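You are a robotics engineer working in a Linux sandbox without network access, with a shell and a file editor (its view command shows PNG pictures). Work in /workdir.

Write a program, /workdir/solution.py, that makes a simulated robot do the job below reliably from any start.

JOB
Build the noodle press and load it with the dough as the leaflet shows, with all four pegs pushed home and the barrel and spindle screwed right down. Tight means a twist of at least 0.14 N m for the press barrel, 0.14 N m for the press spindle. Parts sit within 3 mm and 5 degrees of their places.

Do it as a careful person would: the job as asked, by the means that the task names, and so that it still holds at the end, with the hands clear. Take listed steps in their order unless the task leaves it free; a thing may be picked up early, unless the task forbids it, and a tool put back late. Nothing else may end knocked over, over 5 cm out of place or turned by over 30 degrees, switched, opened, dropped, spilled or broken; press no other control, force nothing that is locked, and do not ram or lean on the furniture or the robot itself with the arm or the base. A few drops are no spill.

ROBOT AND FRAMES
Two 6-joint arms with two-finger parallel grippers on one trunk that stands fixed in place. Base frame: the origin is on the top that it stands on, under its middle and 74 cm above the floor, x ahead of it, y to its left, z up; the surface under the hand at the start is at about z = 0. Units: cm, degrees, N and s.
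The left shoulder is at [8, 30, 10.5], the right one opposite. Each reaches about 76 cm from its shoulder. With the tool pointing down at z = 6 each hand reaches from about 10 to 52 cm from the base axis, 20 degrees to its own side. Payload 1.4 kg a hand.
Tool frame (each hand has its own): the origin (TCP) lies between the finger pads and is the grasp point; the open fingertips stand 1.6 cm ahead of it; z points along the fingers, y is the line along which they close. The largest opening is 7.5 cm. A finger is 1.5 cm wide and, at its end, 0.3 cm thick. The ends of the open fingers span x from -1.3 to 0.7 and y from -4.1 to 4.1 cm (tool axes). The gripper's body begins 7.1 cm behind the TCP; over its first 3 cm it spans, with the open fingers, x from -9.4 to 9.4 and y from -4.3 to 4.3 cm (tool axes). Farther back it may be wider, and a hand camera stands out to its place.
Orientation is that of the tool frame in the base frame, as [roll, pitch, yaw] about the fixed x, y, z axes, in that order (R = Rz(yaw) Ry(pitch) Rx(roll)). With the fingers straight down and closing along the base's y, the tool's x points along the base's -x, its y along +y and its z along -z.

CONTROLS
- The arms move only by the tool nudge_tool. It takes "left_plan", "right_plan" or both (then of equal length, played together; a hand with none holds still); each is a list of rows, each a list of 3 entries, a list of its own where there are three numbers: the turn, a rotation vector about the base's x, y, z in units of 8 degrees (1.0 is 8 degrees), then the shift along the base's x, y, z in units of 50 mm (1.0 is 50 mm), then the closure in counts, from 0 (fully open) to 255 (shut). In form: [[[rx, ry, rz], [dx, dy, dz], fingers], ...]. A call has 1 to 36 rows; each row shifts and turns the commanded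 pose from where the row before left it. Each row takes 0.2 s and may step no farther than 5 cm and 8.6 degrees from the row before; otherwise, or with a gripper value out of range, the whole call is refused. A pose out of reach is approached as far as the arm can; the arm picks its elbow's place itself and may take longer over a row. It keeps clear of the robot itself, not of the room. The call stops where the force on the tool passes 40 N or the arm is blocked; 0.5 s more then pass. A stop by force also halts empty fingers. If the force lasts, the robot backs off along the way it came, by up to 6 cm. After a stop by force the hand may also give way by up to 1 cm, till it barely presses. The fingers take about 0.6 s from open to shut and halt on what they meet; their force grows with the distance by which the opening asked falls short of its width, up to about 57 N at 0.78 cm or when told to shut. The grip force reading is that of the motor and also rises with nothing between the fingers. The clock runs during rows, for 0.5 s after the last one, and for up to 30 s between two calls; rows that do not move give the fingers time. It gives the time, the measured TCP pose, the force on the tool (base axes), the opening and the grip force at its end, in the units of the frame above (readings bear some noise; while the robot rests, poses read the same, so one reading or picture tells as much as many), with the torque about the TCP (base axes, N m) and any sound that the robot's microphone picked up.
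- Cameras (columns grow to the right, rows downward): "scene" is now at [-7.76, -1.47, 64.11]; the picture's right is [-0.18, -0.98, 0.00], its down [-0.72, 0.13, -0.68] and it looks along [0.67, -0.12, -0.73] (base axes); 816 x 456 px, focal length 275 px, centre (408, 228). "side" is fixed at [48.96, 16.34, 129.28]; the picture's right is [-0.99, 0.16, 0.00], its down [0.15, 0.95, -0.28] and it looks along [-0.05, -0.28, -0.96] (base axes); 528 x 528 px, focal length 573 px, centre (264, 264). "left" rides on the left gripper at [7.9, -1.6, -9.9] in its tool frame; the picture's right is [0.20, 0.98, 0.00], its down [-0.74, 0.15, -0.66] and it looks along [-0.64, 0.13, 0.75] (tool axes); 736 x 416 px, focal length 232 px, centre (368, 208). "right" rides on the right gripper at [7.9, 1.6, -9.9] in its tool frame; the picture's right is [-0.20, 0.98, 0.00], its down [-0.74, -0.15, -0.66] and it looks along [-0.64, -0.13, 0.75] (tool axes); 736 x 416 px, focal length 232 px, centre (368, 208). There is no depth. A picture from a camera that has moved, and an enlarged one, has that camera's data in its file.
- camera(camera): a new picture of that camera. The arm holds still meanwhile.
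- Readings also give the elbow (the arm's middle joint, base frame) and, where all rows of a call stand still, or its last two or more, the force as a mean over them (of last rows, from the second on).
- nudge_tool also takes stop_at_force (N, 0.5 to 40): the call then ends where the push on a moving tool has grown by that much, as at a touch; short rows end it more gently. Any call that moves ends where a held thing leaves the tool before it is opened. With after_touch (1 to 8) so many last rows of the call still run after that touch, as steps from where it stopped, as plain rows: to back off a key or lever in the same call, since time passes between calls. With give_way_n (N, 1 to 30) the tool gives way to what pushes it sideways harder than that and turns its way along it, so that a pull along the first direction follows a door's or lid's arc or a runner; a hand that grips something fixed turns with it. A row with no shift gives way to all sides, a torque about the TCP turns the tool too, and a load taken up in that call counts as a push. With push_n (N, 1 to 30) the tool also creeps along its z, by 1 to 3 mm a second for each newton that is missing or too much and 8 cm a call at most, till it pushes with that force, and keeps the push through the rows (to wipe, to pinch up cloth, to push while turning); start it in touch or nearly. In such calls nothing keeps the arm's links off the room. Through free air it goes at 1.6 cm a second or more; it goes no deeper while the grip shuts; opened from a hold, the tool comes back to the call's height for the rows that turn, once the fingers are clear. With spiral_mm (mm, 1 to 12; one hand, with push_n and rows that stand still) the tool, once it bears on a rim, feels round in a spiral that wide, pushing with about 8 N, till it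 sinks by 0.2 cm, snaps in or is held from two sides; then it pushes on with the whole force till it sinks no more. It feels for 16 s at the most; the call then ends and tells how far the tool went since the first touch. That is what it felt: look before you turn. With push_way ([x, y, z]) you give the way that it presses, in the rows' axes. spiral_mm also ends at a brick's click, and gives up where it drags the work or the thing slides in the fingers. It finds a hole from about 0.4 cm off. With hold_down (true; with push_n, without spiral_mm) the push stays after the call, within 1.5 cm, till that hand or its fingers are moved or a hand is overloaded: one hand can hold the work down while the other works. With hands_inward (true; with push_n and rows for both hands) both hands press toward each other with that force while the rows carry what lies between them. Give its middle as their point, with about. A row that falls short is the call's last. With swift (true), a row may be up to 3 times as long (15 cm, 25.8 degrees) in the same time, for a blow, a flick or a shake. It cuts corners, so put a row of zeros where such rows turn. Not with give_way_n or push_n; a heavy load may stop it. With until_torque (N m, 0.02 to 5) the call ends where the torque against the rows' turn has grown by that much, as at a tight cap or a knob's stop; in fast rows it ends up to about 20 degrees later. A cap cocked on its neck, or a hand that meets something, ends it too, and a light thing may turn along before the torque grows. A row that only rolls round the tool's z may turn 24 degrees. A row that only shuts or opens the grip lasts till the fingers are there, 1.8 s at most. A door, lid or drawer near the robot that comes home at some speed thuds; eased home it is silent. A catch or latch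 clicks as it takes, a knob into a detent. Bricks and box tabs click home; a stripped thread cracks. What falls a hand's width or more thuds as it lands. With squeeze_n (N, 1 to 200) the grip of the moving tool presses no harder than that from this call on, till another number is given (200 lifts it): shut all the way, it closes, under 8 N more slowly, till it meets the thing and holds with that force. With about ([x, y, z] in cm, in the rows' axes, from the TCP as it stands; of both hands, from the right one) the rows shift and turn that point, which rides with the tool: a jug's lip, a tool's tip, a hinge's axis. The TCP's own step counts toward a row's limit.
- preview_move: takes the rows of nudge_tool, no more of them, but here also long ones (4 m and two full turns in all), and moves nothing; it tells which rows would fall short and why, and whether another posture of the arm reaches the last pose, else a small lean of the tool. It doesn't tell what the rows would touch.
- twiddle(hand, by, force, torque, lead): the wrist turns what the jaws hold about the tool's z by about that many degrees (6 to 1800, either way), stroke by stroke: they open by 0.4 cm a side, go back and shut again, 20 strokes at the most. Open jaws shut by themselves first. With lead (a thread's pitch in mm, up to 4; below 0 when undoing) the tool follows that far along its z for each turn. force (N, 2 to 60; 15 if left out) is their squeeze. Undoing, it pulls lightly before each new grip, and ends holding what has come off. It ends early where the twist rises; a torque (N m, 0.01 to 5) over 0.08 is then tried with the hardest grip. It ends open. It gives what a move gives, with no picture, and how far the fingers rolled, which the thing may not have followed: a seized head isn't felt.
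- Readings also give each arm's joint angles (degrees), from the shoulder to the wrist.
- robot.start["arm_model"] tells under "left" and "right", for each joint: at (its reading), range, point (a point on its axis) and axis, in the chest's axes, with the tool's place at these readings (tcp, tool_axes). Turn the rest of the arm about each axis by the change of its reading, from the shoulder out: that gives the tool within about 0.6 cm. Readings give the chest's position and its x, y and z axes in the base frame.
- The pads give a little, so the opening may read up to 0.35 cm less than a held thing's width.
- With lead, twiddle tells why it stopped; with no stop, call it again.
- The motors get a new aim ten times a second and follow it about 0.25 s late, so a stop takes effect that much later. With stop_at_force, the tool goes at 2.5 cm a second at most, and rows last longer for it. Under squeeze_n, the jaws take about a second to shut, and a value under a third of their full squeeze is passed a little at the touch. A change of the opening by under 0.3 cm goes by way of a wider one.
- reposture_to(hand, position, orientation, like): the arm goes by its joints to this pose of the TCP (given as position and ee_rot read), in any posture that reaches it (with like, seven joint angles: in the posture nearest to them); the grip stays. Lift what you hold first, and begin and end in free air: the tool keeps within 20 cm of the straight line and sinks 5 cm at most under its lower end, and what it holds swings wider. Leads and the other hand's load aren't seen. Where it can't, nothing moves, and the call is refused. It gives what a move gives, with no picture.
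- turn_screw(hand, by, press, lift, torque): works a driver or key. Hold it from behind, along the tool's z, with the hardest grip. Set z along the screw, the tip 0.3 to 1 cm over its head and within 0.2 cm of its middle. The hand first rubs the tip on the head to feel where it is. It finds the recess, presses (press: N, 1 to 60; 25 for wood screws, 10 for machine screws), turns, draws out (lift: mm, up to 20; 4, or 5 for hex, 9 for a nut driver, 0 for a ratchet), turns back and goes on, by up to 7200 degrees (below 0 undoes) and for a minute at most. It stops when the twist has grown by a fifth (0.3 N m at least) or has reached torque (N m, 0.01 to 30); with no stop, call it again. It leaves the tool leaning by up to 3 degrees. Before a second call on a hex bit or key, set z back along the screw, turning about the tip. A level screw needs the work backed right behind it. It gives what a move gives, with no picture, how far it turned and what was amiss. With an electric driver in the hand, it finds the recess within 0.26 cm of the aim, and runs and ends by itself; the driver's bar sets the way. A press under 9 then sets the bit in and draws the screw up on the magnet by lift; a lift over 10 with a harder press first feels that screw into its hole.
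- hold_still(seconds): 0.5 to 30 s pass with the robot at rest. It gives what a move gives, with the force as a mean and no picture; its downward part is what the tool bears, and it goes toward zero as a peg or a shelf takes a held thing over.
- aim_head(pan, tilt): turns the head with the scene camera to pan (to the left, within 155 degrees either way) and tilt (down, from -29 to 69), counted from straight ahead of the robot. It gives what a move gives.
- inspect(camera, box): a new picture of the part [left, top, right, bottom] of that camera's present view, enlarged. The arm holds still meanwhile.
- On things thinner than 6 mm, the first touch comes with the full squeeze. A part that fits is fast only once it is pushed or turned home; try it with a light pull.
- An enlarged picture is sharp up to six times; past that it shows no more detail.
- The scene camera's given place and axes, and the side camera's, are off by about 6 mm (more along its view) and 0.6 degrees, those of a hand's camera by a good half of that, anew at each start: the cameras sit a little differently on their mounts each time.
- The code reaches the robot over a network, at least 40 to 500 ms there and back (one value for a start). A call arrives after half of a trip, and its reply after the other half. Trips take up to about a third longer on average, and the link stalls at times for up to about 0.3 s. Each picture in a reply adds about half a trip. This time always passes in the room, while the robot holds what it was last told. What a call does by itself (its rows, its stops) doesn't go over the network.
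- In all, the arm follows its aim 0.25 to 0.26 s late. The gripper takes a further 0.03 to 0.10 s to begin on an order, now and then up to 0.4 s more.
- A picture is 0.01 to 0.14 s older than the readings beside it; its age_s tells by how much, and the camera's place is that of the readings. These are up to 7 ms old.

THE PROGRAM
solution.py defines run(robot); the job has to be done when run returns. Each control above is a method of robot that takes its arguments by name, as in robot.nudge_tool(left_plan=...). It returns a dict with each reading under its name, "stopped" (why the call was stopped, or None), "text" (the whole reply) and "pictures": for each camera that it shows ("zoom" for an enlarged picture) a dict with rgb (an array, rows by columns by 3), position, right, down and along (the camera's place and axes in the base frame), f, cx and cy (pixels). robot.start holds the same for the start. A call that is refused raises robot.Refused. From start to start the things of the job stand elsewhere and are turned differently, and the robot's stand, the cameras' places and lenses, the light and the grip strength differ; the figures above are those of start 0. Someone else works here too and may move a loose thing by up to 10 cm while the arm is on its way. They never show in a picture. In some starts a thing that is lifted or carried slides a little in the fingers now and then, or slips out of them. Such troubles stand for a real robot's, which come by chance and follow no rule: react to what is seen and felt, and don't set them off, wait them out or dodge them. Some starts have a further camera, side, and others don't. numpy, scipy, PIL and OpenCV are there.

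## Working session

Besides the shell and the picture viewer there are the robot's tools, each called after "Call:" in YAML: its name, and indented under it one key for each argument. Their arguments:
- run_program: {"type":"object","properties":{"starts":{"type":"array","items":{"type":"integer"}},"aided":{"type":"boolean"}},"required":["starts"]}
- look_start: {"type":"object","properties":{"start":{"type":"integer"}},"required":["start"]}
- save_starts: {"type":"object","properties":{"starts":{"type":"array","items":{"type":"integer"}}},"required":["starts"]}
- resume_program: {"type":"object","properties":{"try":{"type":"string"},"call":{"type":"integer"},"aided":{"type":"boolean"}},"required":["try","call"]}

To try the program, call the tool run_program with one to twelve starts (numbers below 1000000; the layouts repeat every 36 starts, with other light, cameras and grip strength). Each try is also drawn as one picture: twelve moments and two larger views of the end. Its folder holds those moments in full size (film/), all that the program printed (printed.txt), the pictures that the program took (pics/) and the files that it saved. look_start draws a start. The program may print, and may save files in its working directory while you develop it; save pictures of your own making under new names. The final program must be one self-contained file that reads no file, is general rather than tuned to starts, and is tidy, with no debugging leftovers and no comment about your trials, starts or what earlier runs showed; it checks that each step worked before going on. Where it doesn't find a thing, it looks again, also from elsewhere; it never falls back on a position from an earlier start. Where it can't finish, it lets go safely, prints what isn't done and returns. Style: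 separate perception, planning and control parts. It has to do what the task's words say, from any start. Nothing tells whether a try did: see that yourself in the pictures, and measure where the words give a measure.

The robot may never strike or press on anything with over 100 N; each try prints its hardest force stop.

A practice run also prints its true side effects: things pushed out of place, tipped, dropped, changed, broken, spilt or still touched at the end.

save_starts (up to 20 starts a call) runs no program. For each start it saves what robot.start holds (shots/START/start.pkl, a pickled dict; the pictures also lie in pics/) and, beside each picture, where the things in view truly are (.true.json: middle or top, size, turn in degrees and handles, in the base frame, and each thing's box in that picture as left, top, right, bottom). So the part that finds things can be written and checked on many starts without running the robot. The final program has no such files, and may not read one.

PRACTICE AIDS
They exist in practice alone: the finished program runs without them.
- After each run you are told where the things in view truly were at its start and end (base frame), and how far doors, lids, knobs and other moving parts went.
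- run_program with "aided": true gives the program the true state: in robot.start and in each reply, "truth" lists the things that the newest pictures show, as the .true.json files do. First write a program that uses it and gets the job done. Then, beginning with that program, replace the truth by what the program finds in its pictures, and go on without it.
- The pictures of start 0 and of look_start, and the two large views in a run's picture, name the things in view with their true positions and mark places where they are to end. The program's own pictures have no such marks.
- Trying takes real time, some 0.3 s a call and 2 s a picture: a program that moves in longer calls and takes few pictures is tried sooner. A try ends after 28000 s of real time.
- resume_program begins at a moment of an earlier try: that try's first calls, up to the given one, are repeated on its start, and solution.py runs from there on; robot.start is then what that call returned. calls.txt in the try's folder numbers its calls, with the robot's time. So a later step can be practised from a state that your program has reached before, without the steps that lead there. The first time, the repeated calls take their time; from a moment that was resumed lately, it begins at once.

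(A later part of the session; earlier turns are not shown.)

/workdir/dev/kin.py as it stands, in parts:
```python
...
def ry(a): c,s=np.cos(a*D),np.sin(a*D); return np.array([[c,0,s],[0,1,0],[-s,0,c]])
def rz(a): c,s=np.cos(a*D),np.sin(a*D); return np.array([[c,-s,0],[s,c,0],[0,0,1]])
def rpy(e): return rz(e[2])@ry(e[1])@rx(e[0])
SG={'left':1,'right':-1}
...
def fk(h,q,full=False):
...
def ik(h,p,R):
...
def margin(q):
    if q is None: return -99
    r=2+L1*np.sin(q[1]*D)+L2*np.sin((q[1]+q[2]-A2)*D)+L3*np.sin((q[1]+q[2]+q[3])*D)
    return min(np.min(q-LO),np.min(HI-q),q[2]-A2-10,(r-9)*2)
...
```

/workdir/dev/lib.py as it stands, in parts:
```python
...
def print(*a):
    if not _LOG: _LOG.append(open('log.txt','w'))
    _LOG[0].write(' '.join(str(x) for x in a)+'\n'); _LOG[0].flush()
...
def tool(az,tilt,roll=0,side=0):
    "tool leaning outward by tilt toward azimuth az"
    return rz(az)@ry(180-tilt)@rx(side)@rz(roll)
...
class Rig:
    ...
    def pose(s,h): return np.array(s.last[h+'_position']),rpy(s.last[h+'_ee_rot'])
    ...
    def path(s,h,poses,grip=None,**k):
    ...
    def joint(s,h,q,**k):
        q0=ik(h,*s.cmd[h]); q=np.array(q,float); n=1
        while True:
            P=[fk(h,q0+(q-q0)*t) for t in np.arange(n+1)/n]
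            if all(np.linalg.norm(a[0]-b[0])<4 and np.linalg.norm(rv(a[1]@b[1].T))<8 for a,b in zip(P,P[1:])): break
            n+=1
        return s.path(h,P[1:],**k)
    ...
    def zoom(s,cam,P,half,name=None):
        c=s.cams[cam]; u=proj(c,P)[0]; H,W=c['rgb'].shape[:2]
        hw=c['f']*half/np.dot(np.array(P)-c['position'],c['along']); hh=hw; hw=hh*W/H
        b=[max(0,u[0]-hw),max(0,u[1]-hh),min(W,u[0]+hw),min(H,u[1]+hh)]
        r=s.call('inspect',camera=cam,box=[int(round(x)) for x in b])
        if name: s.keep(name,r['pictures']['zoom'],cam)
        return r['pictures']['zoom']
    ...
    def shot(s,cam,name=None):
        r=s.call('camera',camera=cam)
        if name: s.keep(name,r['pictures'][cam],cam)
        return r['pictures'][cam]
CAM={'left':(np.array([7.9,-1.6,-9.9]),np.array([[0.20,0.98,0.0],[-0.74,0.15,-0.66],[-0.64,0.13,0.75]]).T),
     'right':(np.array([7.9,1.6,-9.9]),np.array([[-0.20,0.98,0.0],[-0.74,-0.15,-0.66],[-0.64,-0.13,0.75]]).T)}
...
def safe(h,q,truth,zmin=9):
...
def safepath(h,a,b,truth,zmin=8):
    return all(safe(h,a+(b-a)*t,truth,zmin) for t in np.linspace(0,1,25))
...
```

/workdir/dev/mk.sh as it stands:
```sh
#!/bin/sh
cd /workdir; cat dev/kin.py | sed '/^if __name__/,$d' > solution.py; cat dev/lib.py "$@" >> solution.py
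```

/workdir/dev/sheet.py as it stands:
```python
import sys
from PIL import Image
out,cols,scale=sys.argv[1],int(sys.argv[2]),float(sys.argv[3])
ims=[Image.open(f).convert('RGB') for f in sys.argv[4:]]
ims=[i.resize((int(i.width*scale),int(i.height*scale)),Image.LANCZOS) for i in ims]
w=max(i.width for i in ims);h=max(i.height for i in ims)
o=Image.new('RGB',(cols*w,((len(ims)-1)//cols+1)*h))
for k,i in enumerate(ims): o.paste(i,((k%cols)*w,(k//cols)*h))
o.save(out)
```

View /workdir/pics/a.png

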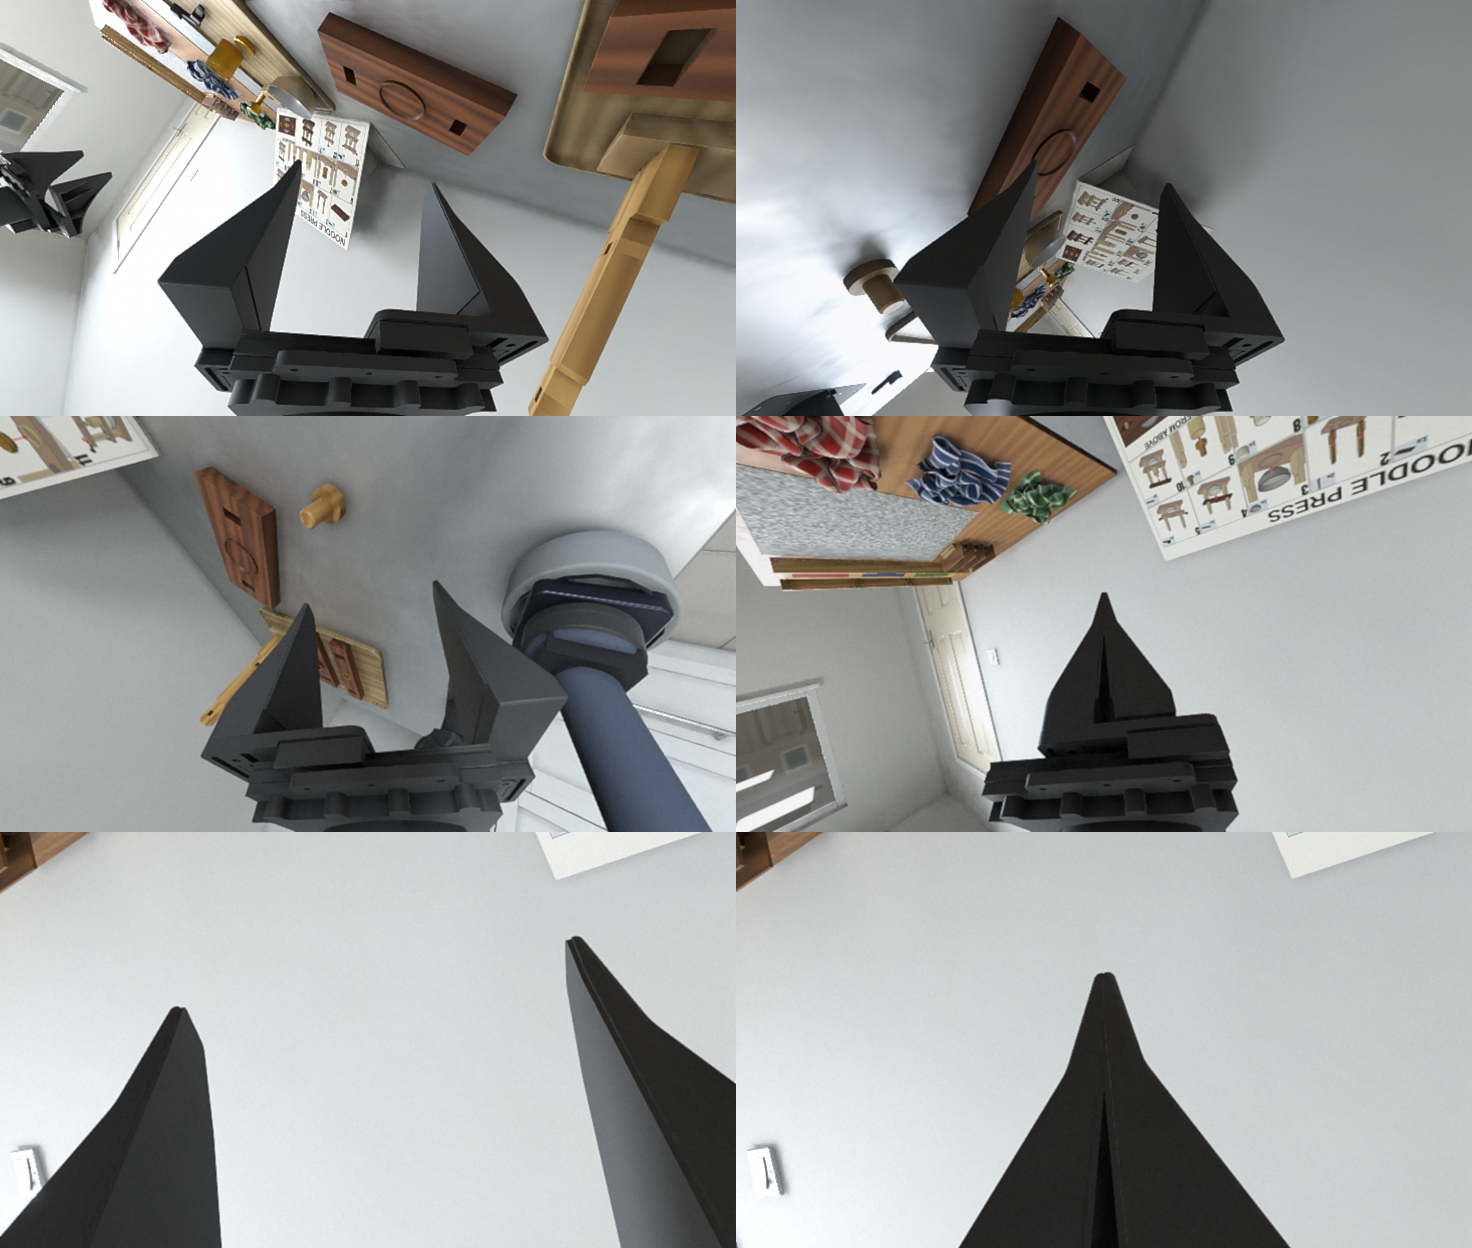

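```bash
cd /workdir; cat > dev/m1.py <<'E'
import cv2,numpy as np,pickle,sys
sys.path.insert(0,'dev')
np.set_printoptions(precision=2,suppress=True,linewidth=200)
def load(n): return pickle.load(open(n,'rb'))['pic']
def K(c): return np.array([[c['f'],0,c['cx']],[0,c['f'],c['cy']],[0,0,1.]])
def pnp(c,P,u):
    ok,r,t=cv2.solvePnP(np.array(P,float),np.array(u,float)+.5,K(c),None,flags=cv2.SOLVEPNP_SQPNP)
    R=cv2.Rodrigues(r)[0]; return R.T,(-R.T@t).ravel()
def back(c,Rt,u,z,ax=2):
    R,t=Rt; d=np.c_[(np.array(u,float)+.5-[c['cx'],c['cy']])/c['f'],np.ones(len(u))]@R.T
    return t+d*((z-t[ax])/d[:,ax])[:,None]
c=load('runs/004_start0/sc_base.pkl'); print({k:v for k,v in c.items() if k!='rgb'})
Rt=pnp(c,[[-11.5,5.5,0],[11.5,5.5,0],[11.5,-5.5,0],[-11.5,-5.5,0]],[(106,171),(659,104),(721,289),(124,366)])
print(back(c,Rt,[(180,228),(222,224),(228,277),(186,283),(577,178),(617,174),(633,225),(592,231)],0))
print(back(c,Rt,[(131,414),(717,336)],-5.5,1))
print(back(c,Rt,[(316,222),(495,218),(405,160),(408,284)],.4))
c=load('runs/004_start0/sc_bedbeam.pkl'); o=np.array([816,912])
Rt=pnp(c,[[-11.5,2.8,0],[11.5,2.8,0],[11.5,-2.8,0],[-11.5,-2.8,0]],np.array([(952,1041),(1510,996),(1504,1104),(922,1159)])-o)
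print('bed',Rt[1]);print(back(c,Rt,np.array([(1011,1054),(1055,1051),(1038,1127),(993,1131),(1406,1021),(1447,1018),(1443,1091),(1398,1094)])-o,0))
print(back(c,Rt,np.array([(934,1179),(1509,1127)])-o,-2.8,1))
Rt=pnp(c,[[-11.5,2.1,0],[11.5,2.1,0],[11.5,-2.1,0],[-11.5,-2.1,0]],np.array([(911,1214),(1517,1143),(1513,1233),(884,1313)])-o)
print('beam',Rt[1]);print(back(c,Rt,np.array([(977,1225),(1021,1220),(1009,1279),(961,1284),(1402,1175),(1446,1170),(1444,1223),(1399,1229),(1171,1228),(1246,1220),(1188,1226),(1229,1222)])-o,0))
E
python3 dev/m1.py
cat > dev/e3.py <<'E'
def look(g,h,truth,P,dist,az,el,name,half,tries=4000):
    "hand camera to look at P from about this direction"
    rng=np.random.default_rng(1); best=None; cur=ik(h,*g.cmd[h]); P=np.array(P,float)
    for it in range(tries):
        a=az+rng.normal()*10; e=el+rng.normal()*6; d=dist*rng.uniform(.9,1.2)
        dirv=rz(a)@ry(e)@[1,0,0]; c=P-dirv*d
        R=tool(a+rng.normal()*15,90-e-41+rng.uniform(5,40),rng.normal()*25)
        p=c-R@CAM[h][0]; q=ik(h,p,R)
        if margin(q)<3: continue
        v=(R@CAM[h][1]).T@dirv
        if not(-.7<v[1]/v[2]<-.2 and abs(v[0]/v[2])<.6): continue
        cost=abs(a-az)+abs(e-el)+abs(d-dist)*3
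        if (best is None or cost<best[0]) and safe(h,q,truth,6) and safepath(h,cur,q,truth,6): best=(cost,q)
    if best is None: print('none',name); return
    g.joint(h,best[1]); g.shot(h,name+'_w'); g.zoom(h,P,half,name)
def run(robot):
    g=Rig(robot); truth=robot.start['truth']; T={t['name'].split()[-1]:t['centre'] for t in truth}
    for h in SG:
        p,R=g.cmd[h]; q=ik(h,p,R)
        g.joint(h,[q[0],-18,85,80,90,0]); g.joint(h,[q[0],-20,78,72,90,0]); g.joint(h,[-30,-20,78,72,90,0])
    g.shot('scene')
    h='right'; E=np.array(g.cams['scene']['position'])
    for gr in (0,255):
        for nm,ax,sg in [('y',1,1),('x',0,-1),('xx',0,1),('z',2,1)]:
            best=None; rng=np.random.default_rng(0); cur=ik(h,*g.cmd[h])
            for it in range(30000):
                q=rng.uniform([0,-40,40,-85,5,-115],[90,50,140,86,175,115]); p,R=fk(h,q)
                c=p-R[:,2]*6; v=E-c; d=np.linalg.norm(v); k=np.dot(v/d,R[:,ax]*sg)
                if ax==1: k=abs(k)
                if not 32<d<55 or abs(c[1])>20 or c[0]<12 or c[2]>45 : continue
                if (best is None or k>best[0]) and safe(h,q,truth) and safepath(h,cur,q,truth): best=(k,q)
            print(nm,best); g.joint(h,best[1],grip=gr); g.path(h,[g.cmd[h]]*3); p,R=g.pose(h)
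            g.zoom('scene',p-R[:,2]*7-R[:,0]*1,13,'g%s%d'%(nm,gr))
    g.path(h,[g.cmd[h]]*3,grip=0)
    pegs=[t for t in truth if 'peg' in t['name']]
    look(g,h,truth,T['plunger'],17,60,25,'plunger',4.5)
    look(g,h,truth,T['die'],17,20,25,'die',4)
    look(g,h,truth,T['bowl'],22,20,20,'bowl',7)
    look(g,h,truth,T['barrel'],20,0,25,'barrel',6)
    look(g,h,truth,T['spindle'],22,-30,20,'spindle',6)
    look(g,h,truth,T['dough'],18,-40,25,'dough',4)
    look(g,h,truth,pegs[0]['centre'],14,0,75,'pegtop',3.5)
    look(g,h,truth,pegs[0]['centre'],16,0,25,'pegside',3.5)
    look(g,h,truth,pegs[0]['centre'],16,-45,35,'pegobl',3.5)
    P=np.array(T['post'])
    look(g,h,truth,P,33,70,10,'post',15)
    for z in (4,13,22): g.zoom(h,[P[0],P[1],z],6,'post%d'%z)
    look(g,h,truth,T['bed'],22,60,25,'bed',8)
E
dev/mk.sh dev/e3.py
```

```text
{'position': array([-7.76, -1.47, 64.11]), 'right': array([-0.18, -0.98,  0.  ]), 'down': array([-0.72,  0.13, -0.68]), 'along': array([ 0.67, -0.12, -0.73]), 'f': 2235.9, 'cx': 505.7, 'cy': 317.6, 'age_s': 0.028}
[[-8.83  1.59  0.  ]
 [-7.17  1.52  0.  ]
 [-7.21 -1.48  0.  ]
 [-8.84 -1.52  0.  ]
 [ 7.25  1.65  0.  ]
 [ 8.89  1.6   0.  ]
 [ 8.89 -1.44  0.  ]
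 [ 7.22 -1.48  0.  ]]
[[-11.53  -5.5   -2.67]
 [ 11.5   -5.5   -2.67]]
[[-3.51  0.55  0.4 ]
 [ 3.5  -0.48  0.4 ]
 [ 0.49  3.53  0.4 ]
 [-0.43 -3.49  0.4 ]]
bed [ 21.37 -45.1   64.96]
[[-8.99  1.92  0.  ]
 [-7.22  1.88  0.  ]
 [-7.2  -1.82  0.  ]
 [-8.95 -1.82  0.  ]
 [ 7.2   1.88  0.  ]
 [ 8.92  1.86  0.  ]
 [ 8.92 -1.83  0.  ]
 [ 7.09 -1.78  0.  ]]
[[-11.58  -2.8   -1.62]
 [ 11.42  -2.8   -1.68]]
beam [ 21.65 -41.46  60.65]
[[-8.9   1.26  0.  ]
 [-7.28  1.24 -0.  ]
 [-7.2  -1.33  0.  ]
 [-8.93 -1.29  0.  ]
 [ 7.1   1.2  -0.  ]
 [ 8.8   1.18  0.  ]
 [ 8.83 -1.23  0.  ]
 [ 7.13 -1.25  0.  ]
 [-1.51  0.05  0.  ]
 [ 1.29 -0.    0.  ]
 [-0.88  0.04  0.  ]
 [ 0.65 -0.   -0.  ]]
```

Call:
run_program:
  starts: [14]
  aided: true

```text
start 14: the program ran to its end; ended at 122 s after 65 calls; force stops 0; side effects: none; picture: runs/008_start14/film.png
truly, at the start (base frame, cm): press base middle [35.6, -9.9, 1.6], turned 52.0 degrees; press post middle [47.9, 30.5, 13.3], turned -94.0 degrees; press post middle [47.3, 21.5, 13.3], turned -94.0 degrees; steel bowl middle [47.7, -30.3, 2.7], turned 8.0 degrees; press bed middle [38.1, 26.6, 1.8], turned -94.0 degrees; noodle die middle [13.1, -14.1, 0.8], turned 94.0 degrees; rice dough middle [41.1, -59.5, 1.4], turned 92.0 degrees; press plunger middle [18.5, -2.9, 2.4], turned 63.0 degrees; press beam middle [19.7, 10.8, 1.0], turned 164.0 degrees; press peg middle [28.7, -37.8, 1.4], turned -90.0 degrees; press peg middle [31.2, -46.4, 1.4], turned -156.0 degrees; press peg middle [11.5, -37.4, 0.9], turned 2.0 degrees; press peg middle [35.2, -59.9, 0.9], turned 123.0 degrees; press barrel middle [35.7, -37.5, 3.6], turned -90.0 degrees; press spindle middle [46.9, -51.5, 3.9], turned -24.0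 degrees; frame tray middle [36.6, 26.7, 1.4], turned -94.0 degrees
truly, at the end (base frame, cm): press base middle [35.6, -9.9, 1.6], turned 52.0 degrees; press post middle [47.9, 30.5, 13.3], turned -94.0 degrees; press post middle [47.3, 21.5, 13.3], turned -94.0 degrees; steel bowl middle [47.7, -30.3, 2.7], turned 8.0 degrees; press bed middle [38.1, 26.6, 1.8], turned -94.0 degrees; noodle die middle [13.1, -14.1, 0.8], turned 94.0 degrees; rice dough middle [41.1, -59.5, 1.4], turned 92.0 degrees; press plunger middle [18.5, -2.9, 2.4], turned 63.0 degrees; press beam middle [19.7, 10.8, 1.0], turned 164.0 degrees; press peg middle [28.7, -37.8, 1.4], turned -90.0 degrees; press peg middle [31.2, -46.4, 1.4], turned -156.0 degrees; press peg middle [11.5, -37.4, 0.9], turned 2.0 degrees; press peg middle [35.2, -59.9, 0.9], turned 123.0 degrees; press barrel middle [30.7, -32.5, 2.9], turned -129.0 degrees; press spindle middle [46.9, -51.5, 3.9], turned -24.0 degrees; frame tray middle [36.6, 26.7, 1.4], turned -94.0 degrees
```

```bash
cd /workdir/runs/008*; cat log.txt; ls *.png | tr '\n' ' '; python3 ../../dev/sheet.py ../../pics/a.png 3 0.75 plunger.png die.png bowl.png barrel.png spindle.png dough.png pegtop.png pegside.png pegobl.png post4.png post13.png post22.png
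```

```text
y (np.float64(0.998310243391053), array([44.79,  0.89, 68.91, 57.22, 38.99,  9.99]))
x (np.float64(0.999938252256921), array([ 38.41, -32.04, 120.88,  21.35,  40.62, -61.48]))
xx (np.float64(0.9999811839552333), array([21.88, -2.11, 83.18, 45.2 , 27.87, 86.77]))
z (np.float64(0.6960719480421181), array([ 54.97, -17.95, 135.96, -84.89,  25.14, -33.85]))
y (np.float64(0.998310243391053), array([44.79,  0.89, 68.91, 57.22, 38.99,  9.99]))
x (np.float64(0.999938252256921), array([ 38.41, -32.04, 120.88,  21.35,  40.62, -61.48]))
xx (np.float64(0.9999811839552333), array([21.88, -2.11, 83.18, 45.2 , 27.87, 86.77]))
z (np.float64(0.6960719480421181), array([ 54.97, -17.95, 135.96, -84.89,  25.14, -33.85]))
none pegobl
barrel.png barrel_w.png bed.png bed_w.png bowl.png bowl_w.png die.png die_w.png dough.png dough_w.png film.png gx0.png gx255.png gxx0.png gxx255.png gy0.png gy255.png gz0.png gz255.png pegside.png pegside_w.png pegtop.png pegtop_w.png plunger.png plunger_w.png post.png post13.png post22.png post4.png post_w.png spindle.png spindle_w.png Traceback (most recent call last):
  File "/workdir/runs/008_start14/../../dev/sheet.py", line 4, in <module>
    ims=[Image.open(f).convert('RGB') for f in sys.argv[4:]]
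         ~~~~~~~~~~^^^
    fp = builtins.open(filename, "rb")
FileNotFoundError: [Errno 2] No such file or directory: 'pegobl.png'
```

```bash
cd /workdir/runs/008*; python3 ../../dev/sheet.py ../../pics/a.png 3 0.75 plunger.png die.png bowl.png barrel.png spindle.png dough.png pegtop.png pegside.png bed.png post4.png post13.png post22.png
cd /workdir; cat > dev/m2.py <<'E'
import sys; sys.path.insert(0,'/workdir/dev')
from kin import *
import pickle,cv2
def proj(c,P):
    P=np.atleast_2d(P)-c['position']; z=P@c['along']
    return np.c_[c['cx']+c['f']*(P@c['right'])/z,c['cy']+c['f']*(P@c['down'])/z]
out=[]
for n,(a,b) in [('gy255',(0,2)),('gx0',(1,2)),('gxx0',(1,2)),('gxx255',(1,2))]:
    d=pickle.load(open('runs/008_start14/%s.pkl'%n,'rb')); c=d['pic']; p=np.array(d['read']['right_position']); R=rpy(d['read']['right_ee_rot'])
    s=20; A,B=np.meshgrid(np.arange(-14*s,12*s)/s,np.arange(-22*s,4*s)/s)
    P=np.zeros(A.shape+(3,)); P[...,a]=A; P[...,b]=B
    if a==1: P[...,0]=-1
    u=proj(c,P.reshape(-1,3)@R.T+p).reshape(A.shape+(2,)).astype(np.float32)-.5
    im=cv2.remap(((c['rgb']/255.)**.6*255).astype(np.uint8),u[...,0],u[...,1],cv2.INTER_LINEAR)
    for k in range(0,26,2):
        im[k*s,::4]=(0,255,0); im[::4,k*s]=(0,255,0)
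        cv2.putText(im,str(k-14),(k*s+2,12),0,.4,(255,255,0)); cv2.putText(im,str(k-22),(2,k*s+12),0,.4,(255,255,0))
    out.append(im)
cv2.imwrite('pics/b.png',np.vstack([np.hstack(out[:2]),np.hstack(out[2:])])[...,::-1])
E
python3 dev/m2.py
```

```text
(no output)
```

View /workdir/pics/a.png

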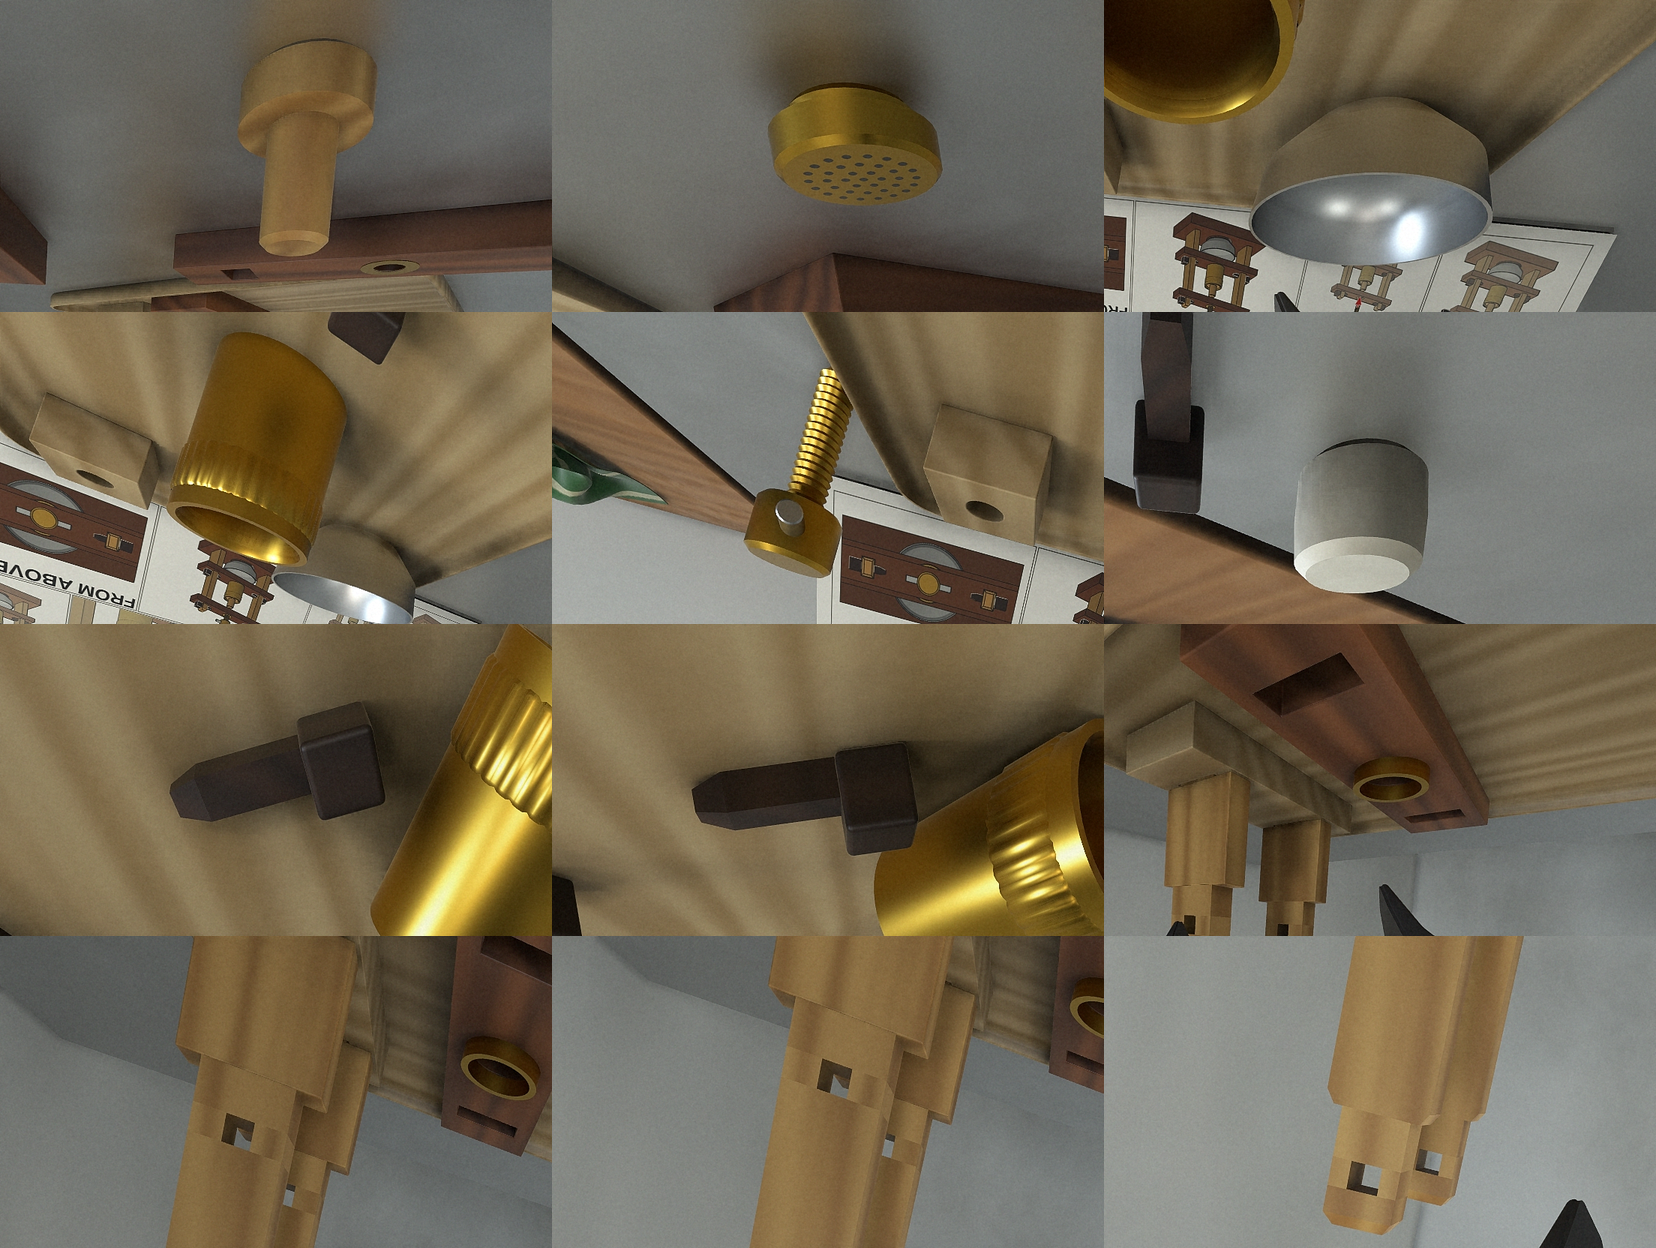

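View /workdir/pics/b.png

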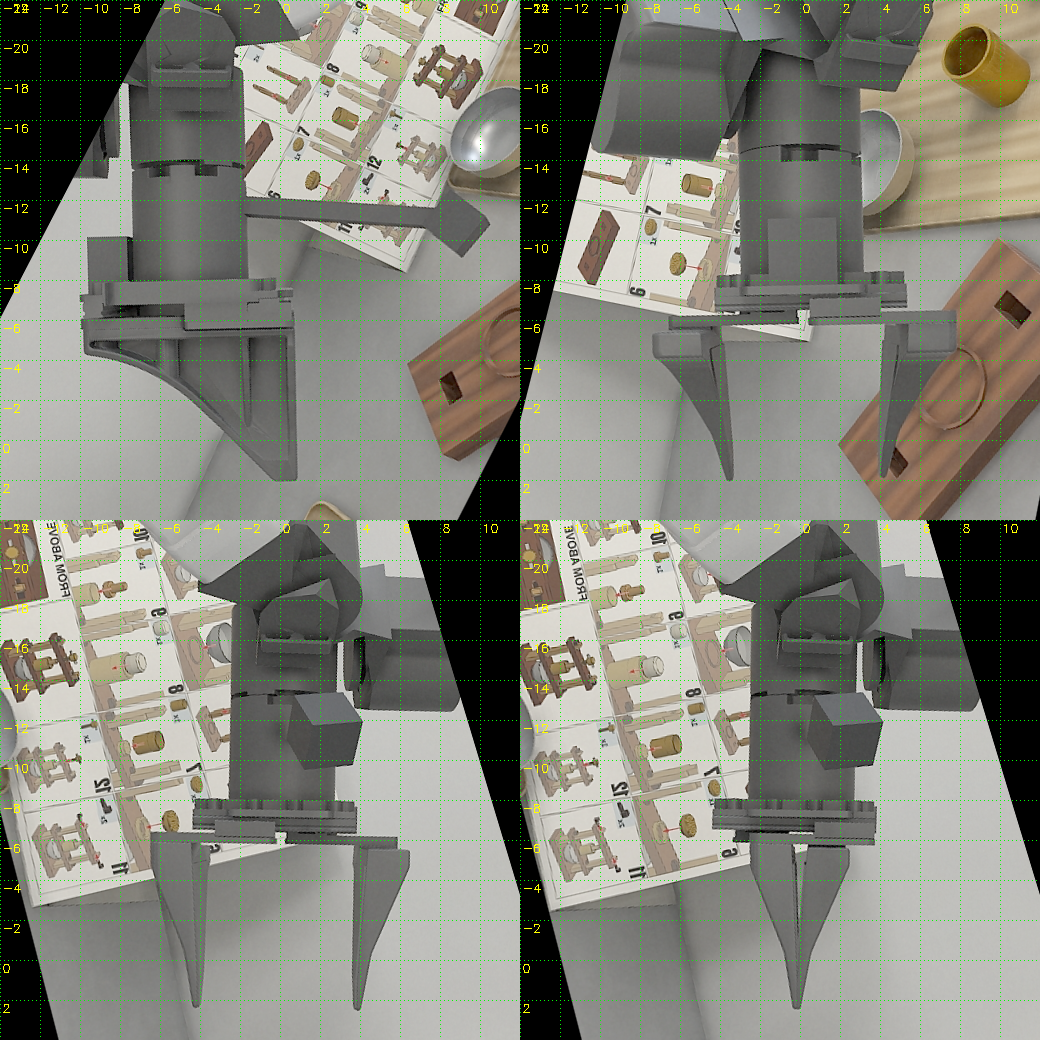

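```bash
cd /workdir; cat > dev/m3.py <<'E'
import sys; sys.path.insert(0,'/workdir/dev')
from kin import *
import pickle,cv2
def proj(c,P):
    P=np.atleast_2d(P)-c['position']; z=P@c['along']
    return np.c_[c['cx']+c['f']*(P@c['right'])/z,c['cy']+c['f']*(P@c['down'])/z]
def rect(n,o,ex,ey,xr,yr,s):
    c=pickle.load(open('runs/008_start14/%s.pkl'%n,'rb'))['pic']
    A,B=np.meshgrid(np.arange(xr[0]*s,xr[1]*s)/s,np.arange(yr[1]*s,yr[0]*s,-1)/s)
    P=np.array(o)+A[...,None]*ex+B[...,None]*ey
    u=proj(c,P.reshape(-1,3)).reshape(A.shape+(2,)).astype(np.float32)-.5
    im=cv2.remap(c['rgb'],u[...,0],u[...,1],cv2.INTER_LINEAR)
    for k in range(yr[0],yr[1]):
        im[int((yr[1]-k)*s)-1,::6]=(0,255,0); cv2.putText(im,str(k),(2,int((yr[1]-k)*s)-2),0,.4,(255,255,0))
    for k in range(xr[0],xr[1]): im[::6,int((k-xr[0])*s)]=(0,255,0)
    return im
n=rz(-94)@[1,0,0]; ex=rz(-94)@[0,1,0]
out=[rect(k,np.array([47.3,21.5,0])+n*.8,ex,np.array([0,0,1.]),(-5,5),(-1,28),36) for k in ('post','post4','post22')]
cv2.imwrite('pics/b.png',np.hstack(out)[...,::-1])
E
python3 dev/m3.py
```

```text
(no output)
```

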